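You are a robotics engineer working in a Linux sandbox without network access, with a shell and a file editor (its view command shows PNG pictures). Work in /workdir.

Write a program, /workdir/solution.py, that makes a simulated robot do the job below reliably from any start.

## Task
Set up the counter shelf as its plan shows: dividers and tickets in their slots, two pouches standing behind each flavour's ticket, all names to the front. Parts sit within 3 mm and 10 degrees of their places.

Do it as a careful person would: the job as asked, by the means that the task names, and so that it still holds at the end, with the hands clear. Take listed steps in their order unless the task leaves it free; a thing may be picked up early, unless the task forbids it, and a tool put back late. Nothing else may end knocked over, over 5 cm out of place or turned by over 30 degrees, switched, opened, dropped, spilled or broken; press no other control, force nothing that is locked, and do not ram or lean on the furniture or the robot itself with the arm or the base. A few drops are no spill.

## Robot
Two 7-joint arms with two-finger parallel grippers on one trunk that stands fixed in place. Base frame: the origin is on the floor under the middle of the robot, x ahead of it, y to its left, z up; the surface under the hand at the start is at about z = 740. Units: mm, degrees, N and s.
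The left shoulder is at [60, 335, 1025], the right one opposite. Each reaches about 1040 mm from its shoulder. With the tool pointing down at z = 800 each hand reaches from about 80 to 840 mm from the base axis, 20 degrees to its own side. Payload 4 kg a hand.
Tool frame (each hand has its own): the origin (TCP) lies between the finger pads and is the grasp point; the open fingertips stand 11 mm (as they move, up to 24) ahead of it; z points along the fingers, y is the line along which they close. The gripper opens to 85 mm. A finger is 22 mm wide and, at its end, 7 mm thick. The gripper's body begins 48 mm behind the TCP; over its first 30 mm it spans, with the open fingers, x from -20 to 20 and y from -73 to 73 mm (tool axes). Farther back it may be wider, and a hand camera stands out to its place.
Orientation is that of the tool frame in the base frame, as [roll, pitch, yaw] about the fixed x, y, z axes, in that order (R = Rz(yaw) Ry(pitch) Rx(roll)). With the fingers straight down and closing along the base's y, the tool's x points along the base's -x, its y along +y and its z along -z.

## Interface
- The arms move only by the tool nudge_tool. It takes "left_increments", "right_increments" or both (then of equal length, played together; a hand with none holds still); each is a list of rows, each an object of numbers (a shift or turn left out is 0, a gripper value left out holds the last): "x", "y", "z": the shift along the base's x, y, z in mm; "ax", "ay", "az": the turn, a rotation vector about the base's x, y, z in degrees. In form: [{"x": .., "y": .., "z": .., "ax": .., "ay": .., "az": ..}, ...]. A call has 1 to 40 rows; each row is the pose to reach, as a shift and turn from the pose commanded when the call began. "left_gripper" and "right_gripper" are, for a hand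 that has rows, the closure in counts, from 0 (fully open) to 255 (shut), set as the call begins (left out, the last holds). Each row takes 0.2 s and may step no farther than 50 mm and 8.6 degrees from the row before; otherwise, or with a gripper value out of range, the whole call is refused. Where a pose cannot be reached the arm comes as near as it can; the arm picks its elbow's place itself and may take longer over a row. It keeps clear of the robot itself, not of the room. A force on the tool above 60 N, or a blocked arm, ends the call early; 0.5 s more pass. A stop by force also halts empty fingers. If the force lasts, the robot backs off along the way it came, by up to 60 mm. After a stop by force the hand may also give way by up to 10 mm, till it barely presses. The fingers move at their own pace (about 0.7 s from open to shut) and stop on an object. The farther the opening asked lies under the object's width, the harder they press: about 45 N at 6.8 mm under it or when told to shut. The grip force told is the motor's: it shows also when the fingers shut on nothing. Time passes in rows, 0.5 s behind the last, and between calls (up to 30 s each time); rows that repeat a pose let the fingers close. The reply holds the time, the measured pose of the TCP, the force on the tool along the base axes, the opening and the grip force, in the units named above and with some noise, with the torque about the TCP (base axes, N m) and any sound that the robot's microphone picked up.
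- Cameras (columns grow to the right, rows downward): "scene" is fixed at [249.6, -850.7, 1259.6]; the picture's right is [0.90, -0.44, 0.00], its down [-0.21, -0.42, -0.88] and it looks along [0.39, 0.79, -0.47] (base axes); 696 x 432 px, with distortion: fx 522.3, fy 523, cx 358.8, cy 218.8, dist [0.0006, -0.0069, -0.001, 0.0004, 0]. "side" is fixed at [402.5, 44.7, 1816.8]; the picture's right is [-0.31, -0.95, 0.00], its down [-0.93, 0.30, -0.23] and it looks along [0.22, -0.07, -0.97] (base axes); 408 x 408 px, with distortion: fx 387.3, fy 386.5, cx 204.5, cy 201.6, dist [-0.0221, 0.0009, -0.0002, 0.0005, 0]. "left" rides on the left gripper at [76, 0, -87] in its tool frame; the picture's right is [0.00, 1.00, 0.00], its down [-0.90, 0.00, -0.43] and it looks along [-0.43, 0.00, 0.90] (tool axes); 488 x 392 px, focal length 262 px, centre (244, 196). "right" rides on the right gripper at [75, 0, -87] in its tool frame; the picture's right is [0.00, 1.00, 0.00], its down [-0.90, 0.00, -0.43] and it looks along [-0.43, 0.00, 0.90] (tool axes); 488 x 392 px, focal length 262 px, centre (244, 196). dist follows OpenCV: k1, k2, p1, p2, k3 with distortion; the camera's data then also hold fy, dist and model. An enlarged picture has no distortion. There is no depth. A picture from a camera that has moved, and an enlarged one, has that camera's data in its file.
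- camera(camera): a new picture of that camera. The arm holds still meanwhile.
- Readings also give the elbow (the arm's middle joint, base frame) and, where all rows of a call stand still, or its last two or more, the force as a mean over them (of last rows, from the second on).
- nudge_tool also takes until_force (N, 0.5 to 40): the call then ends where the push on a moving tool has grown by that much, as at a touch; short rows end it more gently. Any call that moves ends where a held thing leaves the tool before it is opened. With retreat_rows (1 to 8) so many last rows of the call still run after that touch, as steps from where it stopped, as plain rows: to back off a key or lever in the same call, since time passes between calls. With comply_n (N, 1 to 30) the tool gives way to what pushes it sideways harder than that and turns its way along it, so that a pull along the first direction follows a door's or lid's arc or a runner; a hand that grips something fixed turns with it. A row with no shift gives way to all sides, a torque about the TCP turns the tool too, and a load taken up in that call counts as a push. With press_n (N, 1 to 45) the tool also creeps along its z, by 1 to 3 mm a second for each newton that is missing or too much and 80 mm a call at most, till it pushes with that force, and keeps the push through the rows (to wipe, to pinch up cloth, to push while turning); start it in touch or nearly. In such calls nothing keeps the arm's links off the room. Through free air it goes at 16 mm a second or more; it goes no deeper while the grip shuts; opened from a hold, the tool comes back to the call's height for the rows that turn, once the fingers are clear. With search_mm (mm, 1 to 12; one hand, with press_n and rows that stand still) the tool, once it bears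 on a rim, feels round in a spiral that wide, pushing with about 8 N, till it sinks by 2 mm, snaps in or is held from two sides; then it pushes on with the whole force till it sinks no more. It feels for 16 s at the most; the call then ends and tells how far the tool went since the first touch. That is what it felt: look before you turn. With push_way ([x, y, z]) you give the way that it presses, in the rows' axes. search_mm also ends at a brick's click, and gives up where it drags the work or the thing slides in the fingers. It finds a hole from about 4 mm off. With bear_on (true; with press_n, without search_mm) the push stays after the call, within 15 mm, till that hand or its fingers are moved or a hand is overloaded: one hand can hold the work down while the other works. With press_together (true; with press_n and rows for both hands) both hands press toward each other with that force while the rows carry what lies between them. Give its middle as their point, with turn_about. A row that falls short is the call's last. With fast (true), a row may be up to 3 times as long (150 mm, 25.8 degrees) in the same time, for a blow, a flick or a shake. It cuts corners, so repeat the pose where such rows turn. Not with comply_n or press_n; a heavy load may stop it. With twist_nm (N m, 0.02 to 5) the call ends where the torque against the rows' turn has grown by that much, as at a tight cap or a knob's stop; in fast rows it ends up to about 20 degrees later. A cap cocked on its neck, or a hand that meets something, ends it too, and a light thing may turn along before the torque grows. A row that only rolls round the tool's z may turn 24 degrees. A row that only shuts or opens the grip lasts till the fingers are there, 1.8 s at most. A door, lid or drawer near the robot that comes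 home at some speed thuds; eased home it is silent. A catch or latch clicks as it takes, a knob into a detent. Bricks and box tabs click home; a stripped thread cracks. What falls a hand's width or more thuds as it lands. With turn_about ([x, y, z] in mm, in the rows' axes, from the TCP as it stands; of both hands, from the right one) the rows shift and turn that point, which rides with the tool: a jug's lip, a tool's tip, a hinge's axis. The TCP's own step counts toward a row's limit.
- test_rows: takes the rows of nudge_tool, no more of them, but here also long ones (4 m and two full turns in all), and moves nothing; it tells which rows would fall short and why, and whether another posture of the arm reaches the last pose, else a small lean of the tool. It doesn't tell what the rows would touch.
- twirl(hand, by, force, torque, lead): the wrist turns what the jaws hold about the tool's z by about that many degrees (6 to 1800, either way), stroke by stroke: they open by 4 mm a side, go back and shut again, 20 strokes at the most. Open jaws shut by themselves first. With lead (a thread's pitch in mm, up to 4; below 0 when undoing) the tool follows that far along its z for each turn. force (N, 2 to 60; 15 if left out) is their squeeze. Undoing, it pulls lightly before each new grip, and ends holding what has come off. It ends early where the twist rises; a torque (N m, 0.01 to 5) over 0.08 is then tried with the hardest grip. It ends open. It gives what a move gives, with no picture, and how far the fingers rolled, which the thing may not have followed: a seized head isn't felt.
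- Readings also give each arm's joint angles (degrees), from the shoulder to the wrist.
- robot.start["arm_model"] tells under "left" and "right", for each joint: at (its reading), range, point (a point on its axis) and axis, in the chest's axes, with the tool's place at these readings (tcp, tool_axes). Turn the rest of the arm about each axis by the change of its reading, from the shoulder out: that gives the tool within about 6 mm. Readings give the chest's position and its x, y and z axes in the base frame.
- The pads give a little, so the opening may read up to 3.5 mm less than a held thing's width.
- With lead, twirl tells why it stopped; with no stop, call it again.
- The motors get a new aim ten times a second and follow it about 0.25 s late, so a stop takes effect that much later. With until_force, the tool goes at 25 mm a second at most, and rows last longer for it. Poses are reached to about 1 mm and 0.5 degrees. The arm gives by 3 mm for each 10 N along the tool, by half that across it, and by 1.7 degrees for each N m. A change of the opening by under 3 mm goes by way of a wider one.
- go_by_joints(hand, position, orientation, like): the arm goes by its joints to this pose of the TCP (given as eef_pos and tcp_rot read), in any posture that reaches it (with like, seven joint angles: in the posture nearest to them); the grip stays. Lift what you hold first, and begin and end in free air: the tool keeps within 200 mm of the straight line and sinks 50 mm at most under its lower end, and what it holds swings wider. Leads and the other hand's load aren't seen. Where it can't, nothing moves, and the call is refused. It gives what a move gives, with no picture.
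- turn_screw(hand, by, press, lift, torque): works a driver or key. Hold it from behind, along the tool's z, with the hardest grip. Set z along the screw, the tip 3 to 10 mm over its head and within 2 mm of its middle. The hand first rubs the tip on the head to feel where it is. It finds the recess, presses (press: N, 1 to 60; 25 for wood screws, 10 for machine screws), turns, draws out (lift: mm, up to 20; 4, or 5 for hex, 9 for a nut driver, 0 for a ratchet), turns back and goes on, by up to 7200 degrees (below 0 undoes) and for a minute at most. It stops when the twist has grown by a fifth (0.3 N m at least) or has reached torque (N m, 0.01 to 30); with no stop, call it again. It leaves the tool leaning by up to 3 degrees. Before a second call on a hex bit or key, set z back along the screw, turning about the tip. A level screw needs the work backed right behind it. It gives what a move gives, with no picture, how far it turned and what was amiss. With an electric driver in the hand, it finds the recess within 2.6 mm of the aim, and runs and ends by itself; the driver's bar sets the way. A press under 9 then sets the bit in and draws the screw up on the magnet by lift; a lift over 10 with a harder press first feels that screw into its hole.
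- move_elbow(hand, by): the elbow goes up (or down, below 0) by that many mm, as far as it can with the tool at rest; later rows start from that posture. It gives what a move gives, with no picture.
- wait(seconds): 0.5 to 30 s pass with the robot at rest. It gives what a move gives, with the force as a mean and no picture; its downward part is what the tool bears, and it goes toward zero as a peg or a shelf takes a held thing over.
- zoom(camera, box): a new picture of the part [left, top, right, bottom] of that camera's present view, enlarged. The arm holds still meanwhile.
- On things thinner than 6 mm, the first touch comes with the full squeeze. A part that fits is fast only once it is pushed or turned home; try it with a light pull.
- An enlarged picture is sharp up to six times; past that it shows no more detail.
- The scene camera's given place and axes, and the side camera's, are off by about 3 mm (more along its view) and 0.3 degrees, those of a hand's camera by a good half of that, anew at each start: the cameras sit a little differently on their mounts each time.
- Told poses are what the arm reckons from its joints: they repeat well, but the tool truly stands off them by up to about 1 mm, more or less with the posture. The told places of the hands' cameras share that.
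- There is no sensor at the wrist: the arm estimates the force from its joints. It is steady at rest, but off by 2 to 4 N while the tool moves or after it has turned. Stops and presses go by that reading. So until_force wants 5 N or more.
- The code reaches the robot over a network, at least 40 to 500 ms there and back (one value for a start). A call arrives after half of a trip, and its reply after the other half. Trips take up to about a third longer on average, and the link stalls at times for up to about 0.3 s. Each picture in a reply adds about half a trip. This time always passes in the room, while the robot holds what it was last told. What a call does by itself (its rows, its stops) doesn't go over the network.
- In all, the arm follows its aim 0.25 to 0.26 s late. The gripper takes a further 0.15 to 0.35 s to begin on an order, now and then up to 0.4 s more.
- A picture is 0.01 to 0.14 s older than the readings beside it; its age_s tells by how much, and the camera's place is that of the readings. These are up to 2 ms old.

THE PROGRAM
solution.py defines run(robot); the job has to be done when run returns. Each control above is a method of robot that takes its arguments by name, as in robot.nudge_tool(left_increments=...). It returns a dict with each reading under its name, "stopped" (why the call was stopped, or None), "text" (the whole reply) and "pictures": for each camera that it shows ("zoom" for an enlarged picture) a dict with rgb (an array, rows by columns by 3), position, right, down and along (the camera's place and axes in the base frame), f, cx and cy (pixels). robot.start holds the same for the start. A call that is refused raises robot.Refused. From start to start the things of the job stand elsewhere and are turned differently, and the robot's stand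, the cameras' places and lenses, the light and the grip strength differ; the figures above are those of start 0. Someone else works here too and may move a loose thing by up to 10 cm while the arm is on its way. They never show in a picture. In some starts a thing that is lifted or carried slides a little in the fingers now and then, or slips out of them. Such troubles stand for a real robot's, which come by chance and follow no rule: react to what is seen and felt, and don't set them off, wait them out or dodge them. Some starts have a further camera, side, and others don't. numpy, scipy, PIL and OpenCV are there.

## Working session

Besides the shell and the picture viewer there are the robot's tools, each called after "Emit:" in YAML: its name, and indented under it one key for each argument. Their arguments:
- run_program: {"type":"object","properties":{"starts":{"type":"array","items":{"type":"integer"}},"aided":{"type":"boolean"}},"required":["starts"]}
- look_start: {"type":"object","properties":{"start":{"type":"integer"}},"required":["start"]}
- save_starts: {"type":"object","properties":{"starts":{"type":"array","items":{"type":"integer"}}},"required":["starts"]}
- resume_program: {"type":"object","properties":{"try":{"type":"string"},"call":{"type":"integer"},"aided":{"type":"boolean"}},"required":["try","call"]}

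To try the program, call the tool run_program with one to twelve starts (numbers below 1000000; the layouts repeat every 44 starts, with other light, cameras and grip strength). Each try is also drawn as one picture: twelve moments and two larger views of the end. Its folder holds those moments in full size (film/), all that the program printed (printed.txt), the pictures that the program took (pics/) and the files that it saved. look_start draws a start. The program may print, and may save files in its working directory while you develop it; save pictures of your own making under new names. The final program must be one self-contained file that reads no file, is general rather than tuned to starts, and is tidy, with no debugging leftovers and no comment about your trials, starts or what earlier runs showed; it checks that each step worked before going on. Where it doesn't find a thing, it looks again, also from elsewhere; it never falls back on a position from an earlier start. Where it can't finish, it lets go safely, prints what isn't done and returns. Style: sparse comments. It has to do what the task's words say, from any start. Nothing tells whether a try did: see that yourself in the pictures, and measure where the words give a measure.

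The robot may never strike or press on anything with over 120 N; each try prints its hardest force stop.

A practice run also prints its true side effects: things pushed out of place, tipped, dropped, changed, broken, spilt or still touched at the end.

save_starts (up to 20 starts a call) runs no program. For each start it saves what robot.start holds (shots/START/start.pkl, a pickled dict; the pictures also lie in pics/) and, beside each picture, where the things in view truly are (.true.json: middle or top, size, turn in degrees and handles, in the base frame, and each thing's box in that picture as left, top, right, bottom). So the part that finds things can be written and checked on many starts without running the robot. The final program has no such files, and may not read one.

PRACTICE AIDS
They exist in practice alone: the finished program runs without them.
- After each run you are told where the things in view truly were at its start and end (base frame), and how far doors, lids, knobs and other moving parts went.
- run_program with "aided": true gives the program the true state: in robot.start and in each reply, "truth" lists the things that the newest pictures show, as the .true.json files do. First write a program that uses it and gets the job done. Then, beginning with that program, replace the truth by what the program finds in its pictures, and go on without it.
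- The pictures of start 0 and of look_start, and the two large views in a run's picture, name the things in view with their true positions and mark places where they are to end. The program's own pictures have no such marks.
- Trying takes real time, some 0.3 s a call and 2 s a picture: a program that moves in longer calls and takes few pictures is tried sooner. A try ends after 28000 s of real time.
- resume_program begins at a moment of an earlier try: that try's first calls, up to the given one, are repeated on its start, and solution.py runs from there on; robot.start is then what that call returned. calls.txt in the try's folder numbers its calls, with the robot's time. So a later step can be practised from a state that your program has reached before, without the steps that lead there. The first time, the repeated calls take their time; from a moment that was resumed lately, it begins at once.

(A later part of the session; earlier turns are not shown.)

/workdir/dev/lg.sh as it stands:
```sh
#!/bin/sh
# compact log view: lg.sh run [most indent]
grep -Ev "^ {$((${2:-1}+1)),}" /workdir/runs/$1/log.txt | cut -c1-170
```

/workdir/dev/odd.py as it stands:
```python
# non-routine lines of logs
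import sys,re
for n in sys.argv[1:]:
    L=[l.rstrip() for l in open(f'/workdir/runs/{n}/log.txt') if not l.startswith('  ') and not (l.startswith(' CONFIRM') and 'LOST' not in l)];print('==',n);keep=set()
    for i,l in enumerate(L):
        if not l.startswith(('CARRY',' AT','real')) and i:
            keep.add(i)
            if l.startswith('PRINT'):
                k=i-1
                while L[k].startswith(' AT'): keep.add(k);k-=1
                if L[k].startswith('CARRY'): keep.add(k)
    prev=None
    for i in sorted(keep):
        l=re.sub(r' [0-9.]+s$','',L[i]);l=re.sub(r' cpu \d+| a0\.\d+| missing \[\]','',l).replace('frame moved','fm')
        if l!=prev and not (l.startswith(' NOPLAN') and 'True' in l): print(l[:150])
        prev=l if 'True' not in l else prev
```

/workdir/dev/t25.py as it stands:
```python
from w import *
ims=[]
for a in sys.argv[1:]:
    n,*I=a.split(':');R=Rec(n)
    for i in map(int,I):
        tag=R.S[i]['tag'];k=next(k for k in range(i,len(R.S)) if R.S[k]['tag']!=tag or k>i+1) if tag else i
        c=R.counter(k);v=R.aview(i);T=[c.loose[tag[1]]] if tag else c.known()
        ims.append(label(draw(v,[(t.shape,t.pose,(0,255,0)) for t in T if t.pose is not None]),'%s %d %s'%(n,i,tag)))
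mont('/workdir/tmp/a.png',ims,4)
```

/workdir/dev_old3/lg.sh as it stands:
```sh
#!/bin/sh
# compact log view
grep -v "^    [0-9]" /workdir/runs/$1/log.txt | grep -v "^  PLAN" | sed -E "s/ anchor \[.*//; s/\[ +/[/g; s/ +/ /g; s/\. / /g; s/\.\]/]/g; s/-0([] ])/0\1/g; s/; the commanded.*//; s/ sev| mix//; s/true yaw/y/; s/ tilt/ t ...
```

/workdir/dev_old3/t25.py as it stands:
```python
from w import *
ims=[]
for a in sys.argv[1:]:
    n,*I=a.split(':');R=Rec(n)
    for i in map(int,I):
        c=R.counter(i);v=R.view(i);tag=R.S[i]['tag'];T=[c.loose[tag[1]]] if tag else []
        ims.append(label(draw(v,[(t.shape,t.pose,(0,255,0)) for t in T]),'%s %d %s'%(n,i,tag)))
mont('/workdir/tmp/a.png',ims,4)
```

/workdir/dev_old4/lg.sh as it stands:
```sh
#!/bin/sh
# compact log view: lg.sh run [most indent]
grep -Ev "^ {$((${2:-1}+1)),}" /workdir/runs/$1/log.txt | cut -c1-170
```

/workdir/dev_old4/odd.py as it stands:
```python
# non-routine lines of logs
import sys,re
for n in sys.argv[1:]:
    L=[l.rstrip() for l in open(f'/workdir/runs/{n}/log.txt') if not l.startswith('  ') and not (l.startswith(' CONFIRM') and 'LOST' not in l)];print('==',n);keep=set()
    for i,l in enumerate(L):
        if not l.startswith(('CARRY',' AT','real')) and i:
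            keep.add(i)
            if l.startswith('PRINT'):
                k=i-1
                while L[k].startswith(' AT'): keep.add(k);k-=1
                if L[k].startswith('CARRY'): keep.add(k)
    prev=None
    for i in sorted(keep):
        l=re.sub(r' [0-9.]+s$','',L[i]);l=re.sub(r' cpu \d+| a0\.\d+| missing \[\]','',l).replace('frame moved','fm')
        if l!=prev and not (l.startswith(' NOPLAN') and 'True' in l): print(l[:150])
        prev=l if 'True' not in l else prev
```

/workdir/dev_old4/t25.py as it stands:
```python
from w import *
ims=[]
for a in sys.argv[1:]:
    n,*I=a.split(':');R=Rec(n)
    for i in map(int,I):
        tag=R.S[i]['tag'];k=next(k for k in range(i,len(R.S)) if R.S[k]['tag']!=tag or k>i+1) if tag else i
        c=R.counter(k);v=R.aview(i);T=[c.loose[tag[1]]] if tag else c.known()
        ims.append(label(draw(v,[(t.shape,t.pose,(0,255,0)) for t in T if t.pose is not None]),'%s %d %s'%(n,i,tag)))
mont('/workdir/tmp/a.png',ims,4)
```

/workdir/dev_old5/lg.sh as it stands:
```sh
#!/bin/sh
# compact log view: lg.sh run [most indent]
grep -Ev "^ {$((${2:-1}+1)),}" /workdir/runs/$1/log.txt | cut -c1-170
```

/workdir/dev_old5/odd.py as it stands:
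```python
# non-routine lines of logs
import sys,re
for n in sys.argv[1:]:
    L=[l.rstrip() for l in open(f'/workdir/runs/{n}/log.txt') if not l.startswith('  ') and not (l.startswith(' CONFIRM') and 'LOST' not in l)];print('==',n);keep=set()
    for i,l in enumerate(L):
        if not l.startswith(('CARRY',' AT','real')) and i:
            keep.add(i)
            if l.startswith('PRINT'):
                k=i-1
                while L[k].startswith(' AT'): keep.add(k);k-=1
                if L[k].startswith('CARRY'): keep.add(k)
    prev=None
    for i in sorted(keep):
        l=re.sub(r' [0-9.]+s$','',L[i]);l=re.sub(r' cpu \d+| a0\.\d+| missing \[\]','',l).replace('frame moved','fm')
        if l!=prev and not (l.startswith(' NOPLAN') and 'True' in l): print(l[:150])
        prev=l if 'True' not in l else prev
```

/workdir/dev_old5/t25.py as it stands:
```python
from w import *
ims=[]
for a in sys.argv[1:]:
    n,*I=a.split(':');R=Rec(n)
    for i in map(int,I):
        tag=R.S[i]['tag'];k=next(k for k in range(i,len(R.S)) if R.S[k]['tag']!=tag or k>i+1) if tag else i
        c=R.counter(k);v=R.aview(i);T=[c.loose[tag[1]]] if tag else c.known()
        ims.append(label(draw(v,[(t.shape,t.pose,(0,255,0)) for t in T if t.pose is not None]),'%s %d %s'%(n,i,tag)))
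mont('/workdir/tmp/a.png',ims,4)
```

```bash
cd /workdir/dev; python3 odd.py 015_start11 015_start12 015_start13 015_start17 015_start20; grep FINAL ../runs/015_start1[23]/log.txt | grep pouch | cut -d: -f2
```

```text
== 015_start11
CARRY pudina ticket r w3 [-17 0 -98] to [135 -56 32] $1.0
 AT 126 [137.9 -54.8 32] ERR [2.9 1.9 0] y-91 t0/0 e0.69 c-0.06 o0.0
PRINT the pudina ticket doesnt go in
SURVEY 164-178 t602 fm 0.7
CARRY gathiya pouch l w68 [0 42 -91] to [45 29 66] $1.3
 AT 238 [-79.3 -284 52.3] ERR [-0.2 0.4 0.3] y170 t0/0 e0.74 c0.81 o0.1
PRINT left hand: row 15: the held thing left the tool
 FIND 244+24 gathiya pouch [-81.4 -289.4 52.3] ERR [-0.5 0 0.3] y135 t0/0 e0.78 c0.74 a1.41 o0.1
SURVEY 242-268 t927 fm 0.7
CARRY aloo pouch l w64 [0 98 -17] to [171 -341 52] $9.0
 AT 304 [-383.7 -118.2 15.8] up [0 -99 -14] ERR [0.2 1.6 0.8] y-86 t98/98 e0.74 c0.55 o0.1
PRINT left hand: row 16: the held thing left the tool
 FIND 310+24 aloo pouch [-161 -232.3 11.5] up [0 99 -14] ERR [-0.1 1.5 0.5] y-52 t99/98 e0.81 c0.64 a2.58 o0.1
SURVEY 308-334 t1180 fm 0.4
CARRY gathiya pouch l w64 [0 -98 -17] to [-80 -284 52] $9.6
 AT 382 [-273.2 -116.2 16.1] up [0 99 -14] ERR [0.8 1.6 2.1] y87 t100/98 e0.63 c0.73 o0.1
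PRINT left hand: row 9: the held thing left the tool
 FIND 388+24 gathiya pouch [-256.8 -128.3 16.1] up [0 99 -14] ERR [0 0.2 2.1] y92 t100/98 e0.77 c0.82 a1.92 o0.1
SURVEY 386-412 t1475 fm 0.5
SURVEY 472-486 t1767 fm 0.4
VERDICT worst 2.0 OK
== 015_start12
CARRY pudina ticket r w3 [0 0 -100] to [135 -56 32] $0.7
 AT 102 [-127.9 -119.8 26] ERR [-0.8 0.9 0] y-90 t0/0 e0.78 c0.34 o0.0
PRINT right hand: row 9: the held thing left the tool
 FIND 108+24 pudina ticket [-79.1 -82 7.2] up [-2 -97 -26] ERR [0.3 1.7 0.2] y-89 t107/105 e0.88 c0.25 a3.41 o0.2
SURVEY 106-132 t582 fm 0.3
CARRY pudina ticket r w60 [0 88 47] to [-195 -337 1] up [0 -100 0] $15.4
 AT 132 [-79.3 -83.1 1.5] up [0 -100 0] ERR [0.2 0.5 -5.5] y-89 t107/90 e0.87 c0.25 o0.2
PRINT the pudina ticket needs another grasp
SURVEY 136-150 t661 fm 0.3
 FIND 152+24 aloo pouch [-393.8 -105.7 15.8] up [0 -99 -14] ERR [1.2 1.5 0.8] y-86 t98/98 e0.85 c0.67 a1.38 o0.1
 FIND 152+24 ratlami pouch [270.7 -122 16.7] up [0 99 -14] ERR [0.7 -2.2 1.7] y84 t98/98 e0.74 c0.86 a1.64 o0.1
 FIND 152+24 gathiya pouch [-283.9 -108.4 16] up [0 99 -14] ERR [0 0.7 2] y87 t100/98 e0.81 c0.83 a1.76 o0.1
 FIND 152+24 pudina pouch [-386.7 12 56.2] ERR [1.1 1.2 0.2] y96 t0/0 e0.71 c0.56 o0.1
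 FIND 152+24 aloo pouch [375.5 -8.2 56.3] ERR [1.6 -1.7 0.3] y-83 t0/0 e0.84 c0.59 o0.1
 FIND 152+24 ratlami pouch [-285.1 11.9 56.2] ERR [-0.2 1.9 -0.8] y-100 t0/0 e0.75 c0.52 o0.1
 FIND 152+24 gathiya pouch [273.8 -3.2 56.3] ERR [0.8 -0.5 0.3] y81 t0/0 e0.80 c0.82 o0.1
 FIND 152+24 pudina pouch [367.7 -125.5 13.7] up [0 -99 -14] ERR [0.9 -1.1 -1.3] y-88 t97/98 e0.76 c0.39 a1.44 o0.1
 FIND 152+24 pudina ticket [-79.1 -82 7.2] up [-1 -97 -26] ERR [0.4 1.6 0.2] y-89 t107/105 e0.90 c0.28 a3.44 o0.2
SURVEY 150-176 t733 fm 0.1
CARRY pudina ticket l w60 [0 88 47] to [56 -283 1] up [0 -100 0] $15.4
 AT 176 [-79.2 -83 1.5] up [0 -100 0] ERR [0.2 0.6 -5.5] y-89 t107/90 e0.79 c0.25 o0.2
PRINT the pudina ticket needs another grasp
SURVEY 180-194 t820 fm 0.3
 NOPLAN pudina ticket False None
 FIND 196+24 aloo pouch [-393.7 -105.4 15.8] up [0 -99 -14] ERR [1.2 1.7 0.8] y-86 t98/98 e0.84 c0.71 a1.37 o0.1
 FIND 196+24 ratlami pouch [270.7 -122 16.7] up [0 99 -14] ERR [0.8 -2.3 1.7] y84 t98/98 e0.73 c0.85 a1.65 o0.1
 FIND 196+24 gathiya pouch [-283.8 -108.2 16] up [0 99 -14] ERR [0.2 0.8 2] y87 t100/98 e0.81 c0.84 a1.75 o0.1
 FIND 196+24 pudina pouch [-386.6 12.1 56.2] ERR [1.3 1.4 0.2] y96 t0/0 e0.72 c0.60 o0.1
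 FIND 196+24 aloo pouch [375.7 -8.4 56.3] ERR [1.7 -1.9 0.3] y-83 t0/0 e0.83 c0.58 o0.1
 FIND 196+24 ratlami pouch [-285.1 12.1 56.2] ERR [-0.2 2.1 -0.8] y-100 t0/0 e0.75 c0.52 o0.1
 FIND 196+24 gathiya pouch [273.8 -3.1 56.3] ERR [0.8 -0.4 0.3] y81 t0/0 e0.81 c0.81 o0.1
 FIND 196+24 pudina pouch [367.8 -125.5 13.7] up [0 -99 -14] ERR [0.9 -1.1 -1.3] y-88 t97/98 e0.76 c0.41 a1.47 o0.1
 FIND 196+24 pudina ticket [-79.1 -82.1 7.2] up [-1 -97 -26] ERR [0.4 1.6 0.2] y-89 t107/105 e0.90 c0.28 a3.52 o0.2
SURVEY 194-220 t894 fm 0.5
CARRY gathiya pouch r w68 [0 0 -100] to [-104 -279 52] $4.7
 AT 268 [274.4 -3.7 56.3] ERR [1.5 -0.9 0.3] y81 t0/0 e0.69 c0.57 o0.1
PRINT the gathiya pouch has slipped out
 FIND 274+24 gathiya pouch [-70.7 -212.4 19.6] up [0 -99 11] ERR [0 0.4 0.6] y-125 t83/84 e0.87 c0.61 a2.74 o0.2
SURVEY 272-298 t1259 fm 0.7
SURVEY 430-444 t1903 fm 0.8
VERDICT worst 2.9 1 bad: gathiya pouch
== 015_start13
CARRY gathiya pouch r w68 [0 0 -100] to [-83 -293 52] $4.7
 AT 154 [285.3 -20.4 56.3] ERR [1.3 2.6 0.3] y83 t0/0 e0.66 c0.56 o0.1
PRINT right hand: row 21: the held thing left the tool
 FIND 160+24 gathiya pouch [-5.9 -236.1 52.3] ERR [2.1 -0.1 0.3] y13 t0/0 e0.82 c0.80 a1.75 o0.1
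SURVEY 158-184 t810 fm 1.4
CARRY gathiya pouch l w64 [0 -94 -34] to [168 -350 52] $7.9
 AT 268 [-270.4 -121.8 16.1] up [0 99 -14] ERR [0.6 -2.8 2.1] y87 t100/98 e0.58 c0.77 o0.1
PRINT left hand: row 29: the held thing left the tool
 FIND 274+24 gathiya pouch [-71.5 -278.6 12.4] up [0 -99 -14] ERR [3.5 -0.6 0.4] y-25 t97/98 e0.86 c0.63 a1.35 o0.1
SURVEY 272-298 t1339 fm 0.5
CARRY gathiya pouch l w65 [0 87 -50] to [45 -20 66] $5.6
 AT 298 [-71.1 -278.2 12.4] up [0 -99 -14] ERR [3.9 -0.2 0.4] y-25 t97/98 e0.84 c0.67 o0.1
PRINT left hand: row 6: the held thing left the tool
 FIND 304+24 gathiya pouch [-74.2 -276.1 12.4] up [0 -99 -14] ERR [3.8 -0.1 0.4] y-23 t97/98 e0.87 c0.63 a1.38 o0.1
SURVEY 302-328 t1460 fm 0.2
SURVEY 364-378 t1681 fm 0.6
VERDICT worst 3.4 1 bad: pudina pouch
== 015_start17
CARRY aloo ticket l w3 [17 0 -98] to [-135 -56 32] $0.9
 AT 66 [126.6 -178.6 26] ERR [11.6 -2.6 0] y-90 t0/0 e0.66 c-0.15 o0.0
PRINT the aloo ticket needs another grasp
SURVEY 70-84 t310 fm 0.3
CARRY aloo pouch r w68 [0 42 -91] to [167 -352 52] $4.7
 AT 136 [347.7 13.1 56.2] ERR [-2.3 -4.9 0.2] y-167 t0/0 e0.82 c0.65 o0.1
PRINT TESTDROP from [165 -350 240]
 FIND 142+24 aloo pouch [286.2 -244.9 11.5] up [0 99 -14] ERR [-2.8 -1.9 0.5] y45 t99/98 e0.76 c0.77 a1.51 o0.1
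SURVEY 140-166 t613 fm 0.3
CARRY ratlami pouch l w68 [0 34 -94] to [-45 29 66] $1.9
 AT 190 [-273.1 2.9 56.3] ERR [0.9 2.9 -0.7] y-100 t0/0 e0.66 c0.34 o0.1
PRINT TESTDROP from [-274 0 240]
 FIND 196+24 ratlami pouch [-276.9 1.5 56.3] ERR [1.1 3.5 -0.7] y-100 t0/0 e0.70 c0.50 a1.07 o0.1
SURVEY 194-220 t814 fm 0.6
CARRY gathiya pouch r w68 [0 -17 -98] to [-83 -289 52] $4.9
 AT 232 [269.3 10.4 56.3] ERR [0.3 -2.6 0.3] y83 t0/0 e0.64 c0.57 o0.1
PRINT TESTDROP from [82 -149 201]
 FIND 238+24 gathiya pouch [201.6 -74.2 25.3] up [7 98 21] ERR [-0.4 -1.2 0.3] y47 t79/78 e0.86 c0.79 a2.62 o0.2
SURVEY 236-262 t961 fm 0.3
CARRY pudina pouch l w68 [0 -17 -98] to [78 -291 52] $4.6
 AT 298 [-362.5 -6.2 56.3] ERR [1.5 3.8 0.3] y49 t0/0 e0.56 c0.15 o0.1
PRINT TESTDROP from [-294 -52 160]
SURVEY 302-340 t1278 fm 0.3 missing [pudina pouch]
CARRY pudina pouch r w64 [0 98 -17] to [-173 -348 52] $9.7
 AT 340 [368.6 -107.3 13.7] up [0 -99 -14] ERR [-0.4 -3.3 -1.3] y-86 t97/98 e0.61 c0.20 o0.1
PRINT TESTDROP from [246 -158 120]
 FIND 346+24 pudina pouch [350.1 -219.5 15.7] up [-3 -100 5] ERR [-1.9 -2.5 -0.3] y-110 t87/87 e0.77 c0.37 a1.53 o0.2
 FIND 346+36 pudina pouch [-293 -61 15.9] up [21 -97 -10] ERR [0 1 -0.1] y-170 t97/96 e0.76 c0.23 a2.70 o0.4
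SURVEY 344-382 t1434 fm 0.4
 CONFIRM 392+2 pudina pouch LOST [-82 -291 52] y-131 t0 [-293 -62 16] y-170 t97 e0.64 c0.28 o0.9
 FIND 396+36 pudina pouch [-293.3 -60.2 15.9] up [20 -97 -10] ERR [-0.3 1.8 -0.1] y-170 t97/96 e0.74 c0.24 a2.70 o0.4
SURVEY 394-432 t1601 fm 0.8
 CONFIRM 442+2 pudina pouch LOST [133 29 66] y-93 t0 [-293 -62 16] y-170 t97 e0.63 c0.29 o0.9
 FIND 446+24 pudina pouch [-292.8 -59.8 15] up [21 -97 -9] ERR [0.2 2.2 -1] y-170 t97/95 e0.77 c0.21 a1.54 o0.5
SURVEY 444-470 t1702 fm 1.6
CARRY aloo pouch l w64 [0 98 -17] to [168 -352 52] $9.2
 AT 470 [-381.6 -115 15.8] up [0 -99 -14] ERR [0.4 4 0.8] y-86 t98/98 e0.71 c0.50 o0.1
PRINT TESTDROP from [-183 -197 120]
 CONFIRM 472+2 pudina pouch LOST [133 29 66] y-93 t0 [-293 -62 16] y-169 t97 e0.62 c0.26 o0.9
 FIND 476+24 aloo pouch [-127.3 -248.6 12.3] up [-1 -100 -3] ERR [-2.3 1.4 -1.7] y-87 t92/92 e0.82 c0.66 a2.55 o0.2
 FIND 476+36 pudina pouch [-293.5 -59.7 15.9] up [22 -97 -10] ERR [-0.5 2.3 -0.1] y-169 t97/96 e0.75 c0.31 a2.69 o0.5
SURVEY 474-512 t1878 fm 1.6
 CONFIRM 522+2 pudina pouch LOST [133 29 66] y-93 t0 [-293 -62 16] y-169 t97 e0.62 c0.24 o0.9
 FIND 526+36 pudina pouch [-293 -61.1 16] up [22 -97 -10] ERR [0 0.9 0] y-169 t97/96 e0.75 c0.30 a2.66 o0.4
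SURVEY 524-562 t2036 fm 1.4
 CONFIRM 572+2 pudina pouch LOST [133 29 66] y-93 t0 [-293 -62 16] y-169 t97 e0.64 c0.27 o0.9
 FIND 576+36 pudina pouch [-293.2 -60.9 15.9] up [22 -97 -10] ERR [-0.2 1.1 -0.1] y-169 t97/96 e0.76 c0.32 a2.66 o0.4
SURVEY 574-612 t2199 fm 0.4
 CONFIRM 622+2 pudina pouch LOST [133 29 66] y-93 t0 [-293 -62 16] y-169 t97 e0.62 c0.27 o0.9
 FIND 626+24 pudina pouch [-293.3 -58.8 14.6] up [22 -97 -9] ERR [-0.3 3.2 -1.4] y-169 t97/95 e0.77 c0.28 a1.53 o0.5
SURVEY 624-650 t2298 fm 0.5
 CONFIRM 660+2 pudina pouch LOST [133 29 66] y-93 t0 [-298 -37 15] y-166 t97 e0.27 c-0.22 o0.1
 FIND 664+24 pudina pouch [-297.8 -33.3 13.7] up [0 -99 -14] ERR [0.2 3.7 -1.3] y-166 t97/98 e0.73 c0.37 a1.64 o0.1
SURVEY 662-688 t2411 fm 0.3
SURVEY 724-738 t2599 fm 0.4
VERDICT worst 2.0 OK
== 015_start20
CARRY divider l w3 [17 0 -98] to [-90 9 32] $0.7
 AT 30 [30.5 -144.9 26] ERR [-0.5 0.1 0] y-90 t0/0 e0.91 c0.43 o0.0
PRINT TESTDROP from [-45 -53 160]
 FIND 36+24 divider [-1.3 -110.6 29.5] up [5 -16 99] ERR [-1.3 0.4 0.5] y-88 t10/10 e0.91 c0.51 a3.08 o0.2
SURVEY 34-60 t188 fm 0.2
CARRY divider r w3 [0 0 -100] to [90 9 32] $0.5
 AT 96 [-6.3 -141.8 26] ERR [2.7 3.2 0] y-90 t10/0 e0.46 c0.43 o0.0
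PRINT TESTDROP from [90 8 160]
 FIND 102+24 divider [90.1 9.7 32] ERR [0.1 -0.3 0] y-89 t0/0 e0.91 c-0.01 a2.98 o0.0
SURVEY 100-126 t434 fm 0.1
CARRY aloo ticket l w3 [17 0 -98] to [-135 -56 32] $0.8
 AT 126 [108.4 -168.3 26] ERR [-0.6 0.7 0] y-90 t0/0 e0.92 c0.62 o0.0
PRINT TESTDROP from [-116 -67 123]
 FIND 132+24 aloo ticket [-46.7 -92.8 26] ERR [-0.7 1.2 0] y-89 t0/0 e0.90 c0.67 a2.17 o0.2
SURVEY 130-156 t539 fm 0.3
CARRY gathiya ticket r w3 [0 0 -100] to [45 -56 32] $0.6
 AT 180 [108.4 -120.9 26] ERR [-0.6 0.1 0] y-90 t0/0 e0.97 c0.78 o0.0
PRINT TESTDROP from [46 -57 123]
 FIND 186+24 gathiya ticket [45.1 -55.6 32] ERR [0.1 0.4 0] y-90 t0/0 e0.92 c0.72 a1.77 o0.0
SURVEY 184-210 t758 fm 0.4
CARRY pudina ticket r w3 [0 0 -100] to [135 -56 32] $0.6
 AT 210 [-122.2 -120 26] ERR [-1.2 1 0] y-90 t0/0 e0.81 c0.44 o0.0
PRINT TESTDROP from [33 -81 122]
 FIND 216+36 pudina ticket [-34.7 -74.8 12.3] up [0 -86 51] ERR [-0.7 1.2 -0.7] y-90 t49/60 e0.77 c0.20 a5.59 o0.3
SURVEY 214-252 t937 fm 0.3
CARRY aloo pouch l w68 [0 26 -97] to [-135 29 66] $0.5
 AT 276 [-136.3 25.5 66.2] ERR [-0.3 -0.5 0.2] y-87 t0/0 e0.63 c0.37 o0.0
PRINT left hand: row 5: the held thing left the tool
 FIND 282+24 aloo pouch [-131.1 27 66.2] ERR [-0.1 0 0.2] y-77 t0/0 e0.80 c0.46 a2.24 o0.1
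SURVEY 280-306 t1123 fm 0.3
SURVEY 486-500 t1904 fm 0.5
VERDICT worst 2.5 OK
  FINAL aloo pouch [-1.5 -1.3 -0.2] 0 0
  FINAL ratlami pouch [-0.5 -0.9 0.8] -2 0
  FINAL gathiya pouch [-1.5 -2.5 -0.2] -4 0
  FINAL pudina pouch [-1.5 0 -0.2] 4 0
  FINAL aloo pouch [-0.4 -0.8 -0.2] 0 0
  FINAL ratlami pouch [-0.4 -1.4 0.8] 1 0
  FINAL gathiya pouch [-1.4 -1 -0.2] 2 0
  FINAL pudina pouch [-1.3 -0.5 -0.2] 1 0
  FINAL aloo pouch [1 1.3 -0.2] -3 0
  FINAL ratlami pouch [2 0.3 0.8] 0 0
  FINAL gathiya pouch [1 -0.7 -0.2] -2 0
  FINAL pudina pouch [-1 -1.7 -0.2] 2 0
  FINAL aloo pouch [1 0.8 -0.2] -2 0
  FINAL ratlami pouch [1 0.8 0.8] 0 0
  FINAL gathiya pouch [1 -1.2 -0.2] 0 0
  FINAL pudina pouch [-1 -3.2 -0.2] 2 0
```

```bash
cd /workdir/dev; ./lg.sh 015_start14 1 | cut -c1-140 | head -70
```

```text
SURVEY 4-30 t103 cpu 60 frame moved 3.8 missing []
CARRY divider l w3 [0 0 -100] to [-90 9 32] $0.7
 AT 30 [-35 -151.6 26] ERR [1 0.4 0] y-90 t0/0 e0.97 c0.92 a0.33 o0.0
PRINT TESTDROP from [-43 -129 160]
 CONFIRM 36+12 ratlami pouch [276.6 -124.5 16.7] up [0 99 -14] ERR [-3.4 -0.5 1.7] y83 t98/98 e0.75 c0.71 a0.22 o0.1
 CONFIRM 36+24 ratlami pouch [281.9 -122.7 16.7] up [0 99 -14] ERR [1.9 1.3 1.7] y83 t98/98 e0.73 c0.82 a1.52 o0.1
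 FIND 36+24 divider [316.7 -201.1 34.8] up [-12 -15 -98] ERR [280.7 -49.1 8.8] y-90 t0/169 e0.79 c0.37 a0.18 o0.2
SURVEY 34-60 t243 cpu 20 frame moved 0.2 missing []
CARRY divider l w3 [0 0 -100] to [-90 9 32] $0.7
 AT 60 [0.9 -151.5 26] ERR [0.9 0.5 0] y-90 t0/0 e0.96 c0.82 a0.33 o0.0
PRINT TESTDROP from [-90 9 159]
 CONFIRM 66+12 ratlami pouch [276.4 -124.7 16.7] up [0 99 -14] ERR [-3.6 -0.7 1.7] y83 t98/98 e0.76 c0.70 a0.22 o0.1
 CONFIRM 66+24 divider [312.6 -201.4 32.4] up [-2 -16 -99] ERR [276.6 -49.4 6.4] y-90 t0/171 e0.79 c0.48 a0.21 o0.2
 CONFIRM 66+24 ratlami pouch [281.8 -123.1 16.7] up [0 99 -14] ERR [1.8 0.9 1.7] y83 t98/98 e0.73 c0.82 a1.52 o0.1
 FIND 66+24 divider [-48.7 -103.3 35.1] up [20 -2 98] ERR [-9.7 45.7 9.1] y-90 t12/12 e0.45 c0.65 a3.23 o0.2
SURVEY 64-90 t371 cpu 23 frame moved 0.4 missing []
CARRY divider l w3 [0 0 -100] to [-90 9 32] $0.6
 AT 90 [-39.2 -147 26] ERR [-0.2 2 0] y-90 t12/0 e0.83 c0.97 a0.37 o0.3
PRINT the divider needs another grasp
 CONFIRM 96+12 divider [-41.2 -150.6 26] ERR [-2.2 -1.6 0] y-90 t12/0 e0.52 c0.61 a1.28 o0.2
 CONFIRM 96+12 ratlami pouch [276.5 -124.4 16.7] up [0 99 -14] ERR [-3.5 -0.4 1.7] y83 t98/98 e0.76 c0.70 a0.22 o0.1
SURVEY 94-108 t441 cpu 7 frame moved 0.1 missing []
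CARRY divider l w3 [0 0 -100] to [-90 9 32] $0.7
 AT 108 [36.9 -153 26] ERR [0.9 -1 0] y-90 t0/0 e0.97 c0.90 a0.32 o0.0
PRINT TESTDROP from [-90 9 160]
 CONFIRM 114+24 divider [308.6 -200.7 31.6] up [4 -18 -98] ERR [347.6 -51.7 5.6] y-90 t12/169 e0.82 c0.56 a0.22 o0.2
 CONFIRM 114+24 ratlami pouch [282 -122.4 16.7] up [0 99 -14] ERR [2 1.6 1.7] y83 t98/98 e0.74 c0.82 a1.52 o0.1
 FIND 114+24 divider [-293.3 -199.9 32] up [6 16 99] ERR [-254.3 -50.9 6] y-90 t12/10 e0.82 c0.40 a0.22 o0.2
SURVEY 112-138 t555 cpu 21 frame moved 0.4 missing []
CARRY divider l w3 [0 0 -100] to [-90 9 32] $0.8
 AT 138 [-41.5 -148.5 26] ERR [-2.5 0.5 0] y-90 t12/0 e0.77 c0.97 a0.35 o0.2
 AT 146 [-90 9 32] ERR [0 0 0] y-90 t0/0 e0.94 c0.67 a0.34 o0.0
CARRY divider l w3 [-17 0 -98] to [0 9 32] $2.7
 AT 150 [-289.3 -198.7 31.8] up [5 15 99] ERR [-199.3 -207.7 -0.2] y-90 t0/9 e0.81 c0.11 a0.08 o0.2
PRINT no hold on the divider
 CONFIRM 156+12 rack [-4.6 -153.2 8] e0.62 c0.61 a1.51 o0.0
 CONFIRM 156+12 aloo ticket [111.5 -174.3 26] ERR [1.5 0.7 0] y-90 t0/0 e0.95 c0.69 a0.64 o0.0
 CONFIRM 156+12 ratlami ticket [-119.8 -176.6 26] ERR [0.2 -0.6 0] y-90 t0/0 e0.95 c0.61 a0.70 o0.0
 CONFIRM 156+12 gathiya ticket [110.7 -126.8 26] ERR [1.7 1.2 0] y-90 t0/0 e0.89 c0.73 a1.03 o0.0
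 CONFIRM 156+12 pudina ticket [-121.3 -127.3 26] ERR [-0.3 0.7 0] y-90 t0/0 e0.72 c0.43 a0.98 o0.0
 CONFIRM 156+12 ratlami pouch [276.7 -124.6 16.7] up [0 99 -14] ERR [-3.3 -0.6 1.7] y83 t98/98 e0.76 c0.73 a0.22 o0.1
 CONFIRM 156+24 divider [306.1 -200.7 30.6] up [8 -17 -98] ERR [338.1 -142.7 3.6] y0 t90/169 e0.83 c0.48 a0.22 o0.2
 CONFIRM 156+24 ratlami pouch [281.7 -122.9 16.7] up [0 99 -14] ERR [1.7 1.1 1.7] y83 t98/98 e0.73 c0.82 a1.53 o0.1
 FIND 156+24 divider [-32.8 -57.6 27.6] up [0 -100 -5] ERR [-0.8 0.4 0.6] y0 t90/93 e0.89 c0.92 a4.83 o0.2
SURVEY 154-180 t727 cpu 21 frame moved 0.6 missing []
 NOPLAN divider True None 1.0s
 NOPLAN divider True None 1.0s
CARRY divider r w36 [57 82 0] to [-41 -153 59] up [-100 0 0] $4.2
 AT 180 [-32.5 -57 27.7] up [-1 -100 0] ERR [-0.5 1 0.7] y0 t90/90 e0.94 c0.95 a0.71 o0.2
 AT 188 [-32 -152.9 59] up [-100 0 0] ERR [-1 0.1 1] y90 t90/90 e0.52 c0.51 a0.73 o0.2
 NOPLAN divider True None 1.1s
CARRY divider r w3 [-34 0 94] to [0 9 32] up [0 0 -100] $6.1
 AT 192 [308.2 -201.2 30.4] up [8 -16 -98] ERR [339.2 -48.2 -27.6] y90 t90/170 e0.81 c0.30 a0.08 o0.2
PRINT no hold on the divider
 CONFIRM 198+12 ratlami pouch [276.7 -124.6 16.7] up [0 99 -14] ERR [-3.3 -0.6 1.7] y83 t98/98 e0.76 c0.71 a0.22 o0.1
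 CONFIRM 198+12 aloo pouch [-377.7 -122.5 15.8] up [0 -99 -14] ERR [3.3 -3.5 0.8] y-86 t98/98 e0.89 c0.67 a0.15 o0.1
 CONFIRM 198+24 ratlami pouch [281.8 -123 16.7] up [0 99 -14] ERR [1.8 1 1.7] y83 t98/98 e0.72 c0.81 a1.52 o0.1
 CONFIRM 198+24 aloo pouch [-381 -122.7 15.8] up [0 -99 -14] ERR [0 -3.7 0.8] y-86 t98/98 e0.79 c0.68 a1.47 o0.1
 FIND 198+24 divider [-59.2 -3.5 25.3] up [15 99 -9] ERR [-1.2 0.5 0.3] y180 t88/95 e0.93 c0.79 a3.72 o0.2
SURVEY 196-222 t923 cpu 23 frame moved 0.1 missing []
 NOPLAN divider True None 0.4s
 NOPLAN divider True None 0.4s
 NOPLAN divider False None 0.1s
CARRY divider l w3 [50 0 -87] to [31 -153 26] $5.8
 AT 222 [-89.9 9.1 32] ERR [0.1 0.1 0] y-90 t0/0 e0.98 c0.55 a0.32 o0.0
 AT 230 [32.2 -152.8 26] ERR [1.2 1.2 0] y-90 t0/0 e0.98 c0.95 a0.32 o0.0
 NOPLAN divider True None 1.1s
 NOPLAN divider True None 1.1s
 NOPLAN divider True None 1.1s
CARRY divider r w36 [-57 -82 0] to [-5 -153 59] up [100 0 0] $5.2
```

```bash
cd /workdir/dev; cat t48.py; python3 t48.py 015_start14:114:138 015_start14:36:60; python3 t25.py 015_start14:114:115:120:124:126:127:128:129:134:135:136:137
```

```text
# top sightings for missing things: RUN:first:last
from w import *
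for a in sys.argv[1:]:
    n,i,j=a.split(':');i,j=int(i),int(j);R=Rec(n);c=R.counter(j-1)
    def av(k): a=FArm(R,k);return c.anchor(a,a.look())
    V=[av(k) for k in range(i,j) if R.S[k]['f']>263];ev=c.evidences(V,c.known())
    for t in c.missing():
      print(a,t.name,{tuple(apply(inv(R.frame()),x['centre']).round().tolist())+(x['tilt'],) for x in R.true(i,t.name,j-i)})
      for rep in range(2):
        S=sorted((c.judge(t,g,ev) for g in c.guesses(t,ev)),key=lambda s:-s.merit)
        print('  ',' | '.join('%s %.2f (e%.2f c%.2f a%.1f)'%(apply(inv(c.frame.pose)@s.pose,t.shape.middle).round().astype(int),s.merit,*s[1:4]) for s in S[:3]))
015_start14:114:138 divider {(-72.0, -5.0, 41.0, 4), (-39.0, -149.0, 26.0, 12), (-55.0, -56.0, 44.0, 0)}
   [-289 -201   36] 0.64 (e0.83 c0.45 a0.2) | [-59 -46  46] 0.50 (e0.43 c0.54 a4.3) | [-380 -197   18] 0.30 (e0.57 c0.02 a0.4)
   [-358 -199   21] 0.67 (e0.78 c0.31 a0.2) | [-303 -199   26] 0.66 (e0.76 c0.34 a0.2) | [-58 -55  42] 0.37 (e0.58 c0.56 a4.1)
015_start14:36:60 divider {(-39.0, -149.0, 26.0, 12), (-0.0, -152.0, 26.0, 0), (36.0, -152.0, 26.0, 0)}
   [-290 -198   23] 0.70 (e0.75 c0.39 a0.2) | [ -38 -149   26] 0.61 (e0.91 c0.85 a2.4) | [ -39 -150   26] 0.46 (e0.57 c0.63 a2.7)
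   [ -38 -149   26] 0.61 (e0.91 c0.84 a2.5) | [ -39 -150   26] 0.46 (e0.57 c0.63 a2.7) | [-353 -196   18] 0.34 (e0.59 c0.05 a0.4)
```

View /workdir/tmp/a.png

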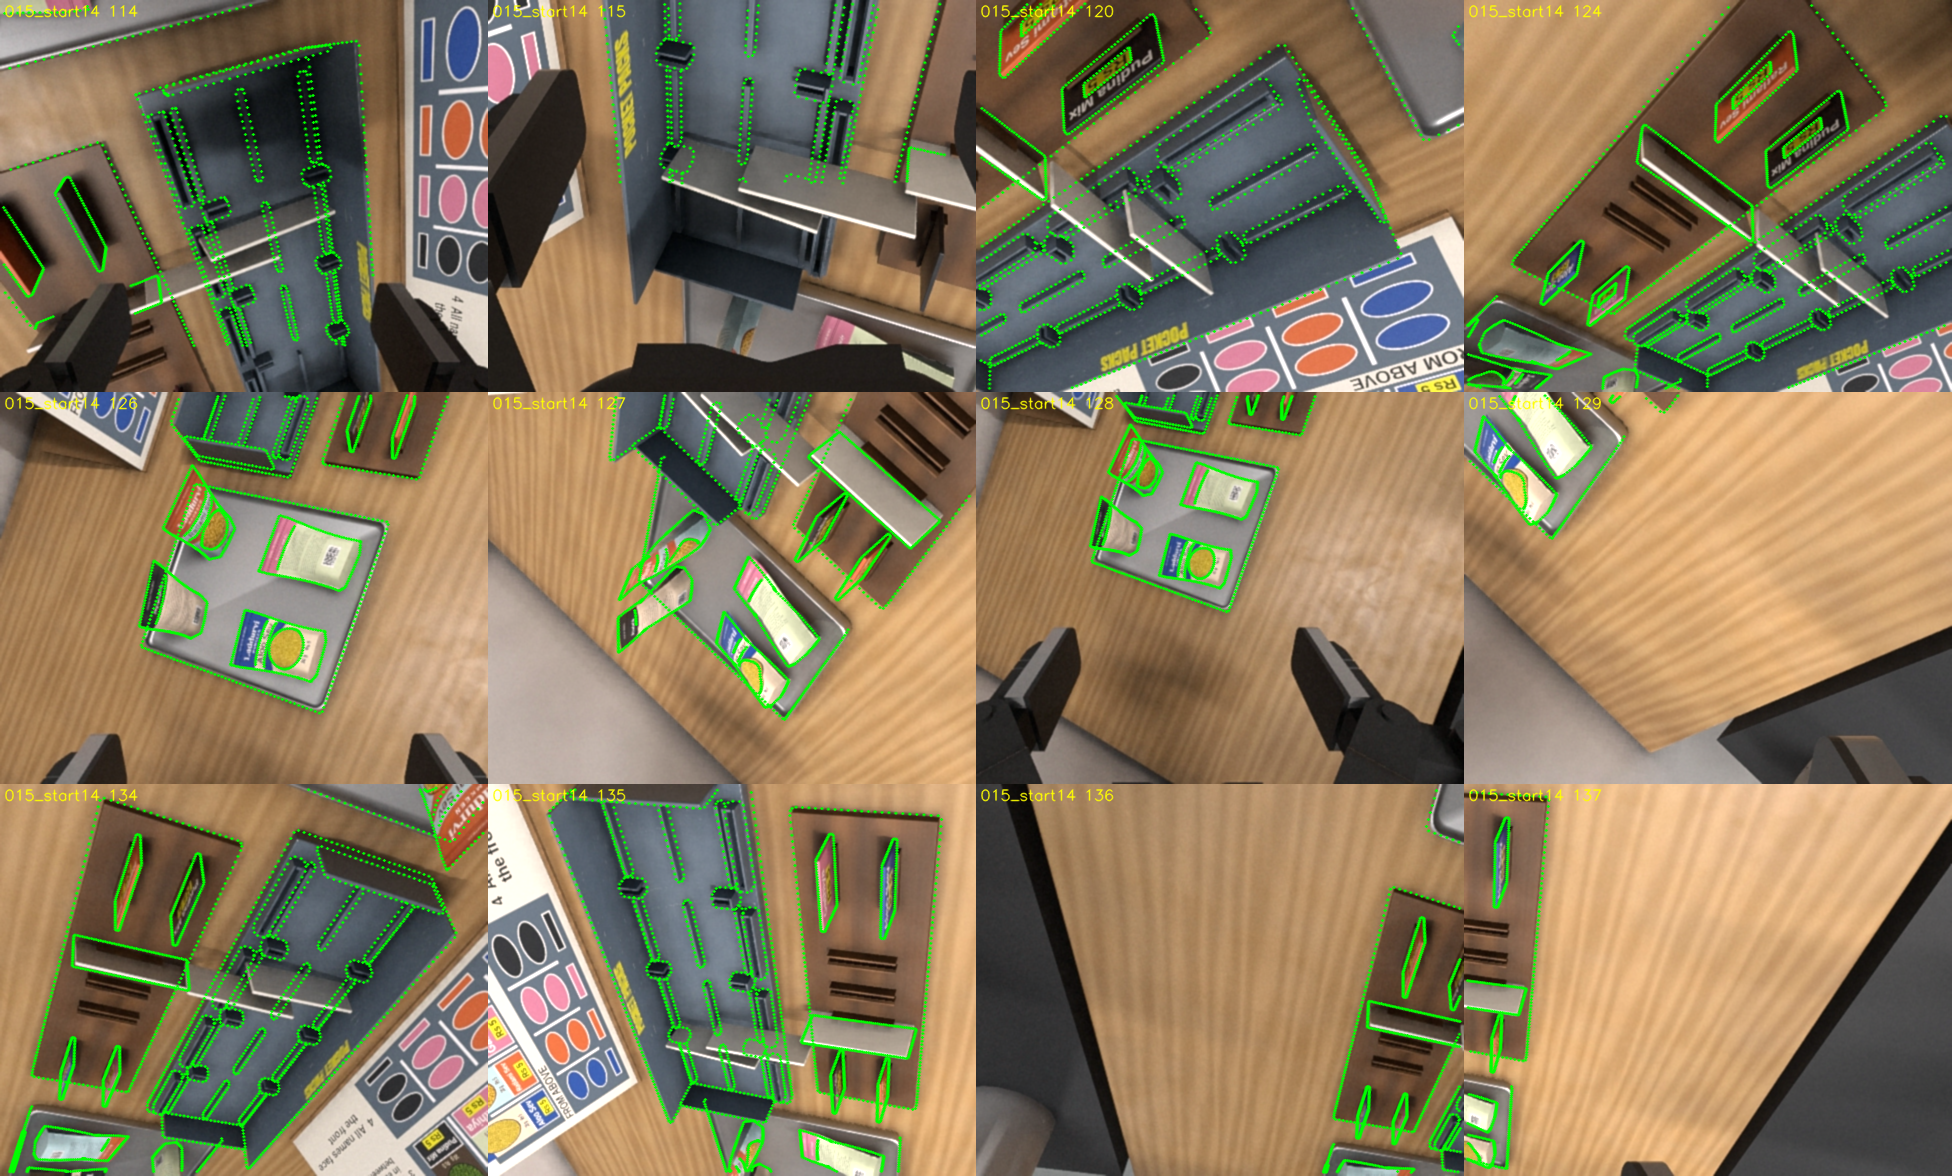

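```bash
cd /workdir/dev; ./lg.sh 015_start14 1 | grep -v "CONFIRM.*pouch\|NOPLAN.*True" | cut -c1-130 | sed -n '54,92p'; echo ....;  ./lg.sh 015_start14 1 | grep -v "CONFIRM.*pouch\|FIND.*pouch\|FIND.*ticket\|NOPLAN.*True"| cut -c1-130 | tail -32 | head -22
```

```text
 AT 246 [32.4 -158.2 26] ERR [1.4 -4.2 0] y-90 t0/0 e0.93 c0.80 a0.32 o0.0
 AT 254 [-89.8 7.9 32] ERR [0.2 -0.1 0] y-90 t0/0 e0.94 c0.27 a0.35 o0.0
SURVEY 258-272 t1141 cpu 6 frame moved 0.7 missing []
CARRY divider l w36 [57 -82 0] to [-40 -154 59] up [-100 0 0] $3.9
 AT 272 [-30.8 -153.7 59] up [-100 0 0] ERR [0.2 -0.7 1] y90 t90/90 e0.51 c0.17 a0.56 o0.2
PRINT no hold on the divider
 FIND 278+24 divider [-330 -199.3 29.7] up [10 15 -98] ERR [-299 -46.3 -28.3] y90 t90/169 e0.75 c0.35 a0.19 o0.2
SURVEY 276-302 t1248 cpu 20 frame moved 0.3 missing []
CARRY divider l w3 [34 0 94] to [0 9 32] up [0 0 -100] $5.1
 AT 302 [-325.7 -198.3 29.7] up [10 19 -98] ERR [-294.7 -45.3 -28.3] y90 t90/168 e0.80 c0.50 a0.09 o0.4
PRINT no hold on the divider
 FIND 308+24 divider [-29.9 -152.8 57.6] up [98 -21 0] ERR [1.1 0.2 -0.4] y90 t90/90 e0.96 c0.69 a1.88 o0.7
SURVEY 306-332 t1370 cpu 22 frame moved 0.3 missing []
CARRY divider l w3 [-34 0 94] to [-40 -154 26] up [0 0 -100] $16.4
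 AT 332 [-30.7 -156.5 57] up [98 -21 0] ERR [0.3 -3.5 -1] y90 t90/90 e0.98 c0.85 a0.17 o0.7
 AT 340 [-39.7 -153.3 26] up [0 0 -100] ERR [0.3 2.7 0] y90 t0/180 e0.92 c0.95 a0.23 o0.1
CARRY divider r w36 [-57 -82 0] to [-4 -153 59] up [100 0 0] $3.9
 AT 344 [11.6 -153.1 59] up [100 0 0] ERR [6.6 0.9 1] y90 t90/90 e0.57 c0.44 a0.76 o0.2
 AT 352 [7.2 -152.4 59] up [100 0 0] ERR [2.2 0.6 1] y90 t90/90 e0.58 c0.50 a0.70 o0.2
CARRY divider l w3 [17 0 98] to [0 9 32] up [0 0 -100] $5.1
 AT 356 [-39.4 -155 26] up [0 0 -100] ERR [0.6 1 0] y90 t0/180 e0.94 c0.96 a0.24 o0.1
 AT 364 [0.2 8.7 32] up [0 0 -100] ERR [0.2 0.7 0] y90 t0/180 e0.96 c0.40 a0.31 o0.1
SURVEY 368-382 t1572 cpu 6 frame moved 0.4 missing []
CARRY divider r w36 [-57 -82 0] to [-41 -154 59] up [100 0 0] $3.9
 AT 382 [11.9 -152.5 59] up [100 0 0] ERR [6.9 0.5 1] y90 t90/90 e0.55 c0.60 a0.76 o0.2
 AT 390 [-36.4 -153 59] up [100 0 0] ERR [2.6 0 0] y89 t90/90 e0.87 c0.75 a0.68 o0.3
SURVEY 394-408 t1653 cpu 7 frame moved 0.2 missing []
CARRY divider r w36 [-57 -82 0] to [-41 -154 59] up [100 0 0] $3.9
 AT 408 [-36.6 -153.2 59] up [100 0 0] ERR [2.4 -0.2 0] y89 t90/90 e0.87 c0.64 a0.72 o0.1
 AT 416 [-30.5 -153.6 59] up [100 0 0] ERR [0.5 0.4 1] y90 t90/90 e0.52 c0.62 a0.73 o0.2
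SURVEY 420-434 t1733 cpu 7 frame moved 0.2 missing []
CARRY divider r w36 [-57 -82 0] to [-41 -154 59] up [100 0 0] $3.9
 AT 434 [-26.6 -153.7 59] up [100 0 0] ERR [4.4 0.3 1] y90 t90/90 e0.54 c0.62 a0.74 o0.2
 AT 442 [-30.3 -152.3 59] up [100 0 0] ERR [0.7 -0.3 1] y90 t90/90 e0.52 c0.63 a0.69 o0.2
SURVEY 446-460 t1814 cpu 6 frame moved 0.1 missing []
CARRY divider r w36 [-57 -82 0] to [-41 -153 59] up [100 0 0] $3.9
 AT 460 [-26.6 -152.3 59] up [100 0 0] ERR [4.4 -0.3 1] y90 t90/90 e0.54 c0.60 a0.74 o0.2
 AT 468 [-39 -153.7 59] up [100 0 0] ERR [2 0.3 0] y91 t90/90 e0.91 c0.86 a0.66 o0.1
SURVEY 472-486 t1893 cpu 7 frame moved 0.4 missing []
....
CARRY divider r w36 [-57 -82 0] to [-41 -154 59] up [100 0 0] $3.9
 AT 706 [-40.1 -154.1 59] up [100 0 0] ERR [0.9 -0.1 0] y91 t90/90 e0.95 c0.78 a0.69 o0.1
CARRY divider r w36 [-57 -82 0] to [-41 -154 59] up [100 0 0] $3.9
 AT 710 [-40.1 -154.2 59] up [100 0 0] ERR [0.9 -0.2 0] y91 t90/90 e0.95 c0.77 a0.69 o0.1
CARRY divider r w36 [-57 -82 0] to [-41 -154 59] up [100 0 0] $3.9
 AT 714 [-40 -154.1 59] up [100 0 0] ERR [1 -0.1 0] y91 t90/90 e0.95 c0.77 a0.69 o0.1
CARRY divider r w36 [-57 -82 0] to [-41 -154 59] up [100 0 0] $3.9
 AT 718 [-39.5 -154 59] up [100 0 0] ERR [1.5 0 0] y91 t90/90 e0.92 c0.77 a0.69 o0.1
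CARRY divider r w36 [-57 -82 0] to [-41 -154 59] up [100 0 0] $3.9
 AT 722 [-39.9 -154.1 59] up [100 0 0] ERR [1.1 -0.1 0] y91 t90/90 e0.96 c0.78 a0.69 o0.1
SURVEY 726-740 t3134 cpu 6 frame moved 0.3 missing []
 FIND 742+24 divider [-40.3 -153.9 59] up [-100 0 0] ERR [0.7 0.1 0] y91 t90/90 e0.94 c0.98 a2.43 o0.1
SURVEY 740-766 t3205 cpu 57 frame moved 0.3 missing []
 FIND 768+24 divider [-40.2 -153.9 59] up [-100 0 0] ERR [0.8 0.1 0] y91 t90/90 e0.93 c0.97 a2.46 o0.1
SURVEY 766-792 t3308 cpu 53 frame moved 0.4 missing []
 FIND 794+24 divider [-40.3 -153.7 59] up [-100 0 0] ERR [0.7 0.3 0] y91 t90/90 e0.92 c0.97 a2.41 o0.1
SURVEY 792-818 t3411 cpu 56 frame moved 0.3 missing []
PRINT not done: divider
PRINT not done: aloo ticket
PRINT not done: ratlami ticket
PRINT not done: gathiya ticket
PRINT not done: pudina ticket
```

```bash
cd /workdir/dev; ./lg.sh 015_start15 1 | grep -v "CONFIRM.*pouch\|NOPLAN.*True" | cut -c1-130 | sed -n '1,44p'
```

```text
SURVEY 4-30 t82 cpu 95 frame moved 1.1 missing []
CARRY divider l w3 [17 0 -98] to [-90 9 32] $1.2
 AT 30 [36.4 -148.2 26] ERR [0.4 3.8 0] y-90 t0/0 e0.94 c0.80 a0.32 o0.0
 AT 38 [-89.9 9.5 32] ERR [0.1 -0.5 0] y-90 t0/0 e0.81 c-0.22 a0.34 o0.0
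CARRY divider r w3 [34 0 -94] to [0 9 32] $1.6
 AT 42 [-35.4 -152 26] ERR [0.6 0 0] y-90 t0/0 e0.93 c0.87 a0.32 o0.0
PRINT TESTDROP from [0 -1 160]
SURVEY 46-84 t326 cpu 47 frame moved 0.5 missing [divider]
CARRY divider l w3 [34 0 -94] to [0 9 32] $1.8
 AT 84 [0.4 -152.4 26] ERR [0.4 -0.4 0] y-90 t0/0 e0.91 c0.79 a0.33 o0.0
PRINT TESTDROP from [0 0 160]
 FIND 90+24 divider [8.9 16.2 47.5] up [53 -84 -9] ERR [0.9 -0.8 1.5] y-1 t89/95 e0.78 c0.69 a5.21 o0.2
 FIND 90+24 divider [295 -222.6 27.8] up [-1 -9 100] ERR [275 -239.6 -14.2] y0 t90/5 e0.73 c0.09 a0.22 o0.2
SURVEY 88-114 t417 cpu 31 frame moved 0.2 missing []
CARRY divider r w36 [34 94 0] to [36 -153 59] up [-100 0 0] $5.2
 AT 114 [8.3 13.5 50.3] up [53 -82 -22] ERR [0.3 -3.5 4.3] y-1 t89/103 e0.75 c0.68 a0.85 o0.4
PRINT no hold on the divider
 FIND 120+24 divider [12.4 16.1 48] up [53 -84 -13] ERR [0.4 -0.9 2] y-4 t88/97 e0.84 c0.70 a5.18 o0.3
SURVEY 118-144 t539 cpu 23 frame moved 0.2 missing []
CARRY divider r w36 [0 100 0] to [-181 -350 1] up [0 -100 0] $6.5
 AT 144 [11.8 16.9 46.4] up [54 -84 -5] ERR [-0.2 -0.1 0.4] y-4 t88/93 e0.76 c0.39 a0.75 o0.2
 AT 152 [-180.9 -350.4 1.5] up [0 -100 0] ERR [1.1 -0.4 0.5] y-51 t90/90 e0.93 c0.70 a0.66 o0.1
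CARRY divider r w3 [-34 0 -94] to [0 9 32] $2.2
 AT 156 [295.1 -222.4 27.5] up [-1 -4 100] ERR [273.1 -239.4 -14.5] y0 t90/2 e0.70 c-0.11 a0.09 o0.2
PRINT no hold on the divider
 FIND 162+24 divider [21.3 17.3 42.3] up [-53 85 -4] ERR [-0.7 0.3 0.3] y0 t90/92 e0.89 c0.66 a5.32 o0.2
SURVEY 160-186 t700 cpu 23 frame moved 0.2 missing []
CARRY divider l w36 [0 -100 0] to [68 -290 2] up [0 100 0] $6.8
 AT 186 [21.8 16.7 42.5] up [-54 84 -3] ERR [-0.2 -0.3 0.5] y0 t90/92 e0.97 c0.34 a0.78 o0.2
 AT 194 [68.6 -289.8 1.5] up [0 100 0] ERR [0.6 0.2 0.5] y140 t90/90 e0.93 c0.72 a0.73 o0.1
SURVEY 198-212 t815 cpu 7 frame moved 0.2 missing []
CARRY divider r w36 [-57 82 0] to [-36 -153 59] up [100 0 0] $6.5
 AT 212 [-182 -349.5 1.5] up [0 -100 0] ERR [0 0.5 0.5] y-51 t90/90 e0.90 c0.87 a0.84 o0.1
 AT 220 [-37.1 -152.4 59] up [100 0 0] ERR [-0.1 -0.4 0] y90 t90/90 e0.96 c0.72 a0.70 o0.1
CARRY divider l w36 [77 -64 0] to [36 -153 59] up [-100 0 0] $7.3
 AT 224 [68.6 -289.1 1.5] up [0 100 0] ERR [0.6 0.9 0.5] y140 t90/90 e0.92 c0.85 a0.76 o0.1
 AT 232 [37.9 -153.8 59] up [-100 0 0] ERR [0.9 -0.8 0] y-90 t90/90 e0.93 c0.67 a0.45 o0.1
SURVEY 236-250 t977 cpu 7 frame moved 0.2 missing []
CARRY divider l w36 [-57 -82 0] to [-36 -153 59] up [100 0 0] $3.9
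 AT 250 [-36.4 -152.5 59] up [100 0 0] ERR [0.6 -0.5 0] y90 t90/90 e0.93 c0.52 a0.67 o0.1
CARRY divider l w36 [-57 -82 0] to [-36 -153 59] up [100 0 0] $3.9
 AT 254 [-36.4 -152.5 59] up [100 0 0] ERR [0.6 -0.5 0] y90 t90/90 e0.92 c0.52 a0.67 o0.1
CARRY divider l w36 [-57 -82 0] to [-36 -153 59] up [100 0 0] $3.9
 AT 258 [-36.4 -152.5 59] up [100 0 0] ERR [0.6 -0.5 0] y90 t90/90 e0.93 c0.51 a0.67 o0.1
```

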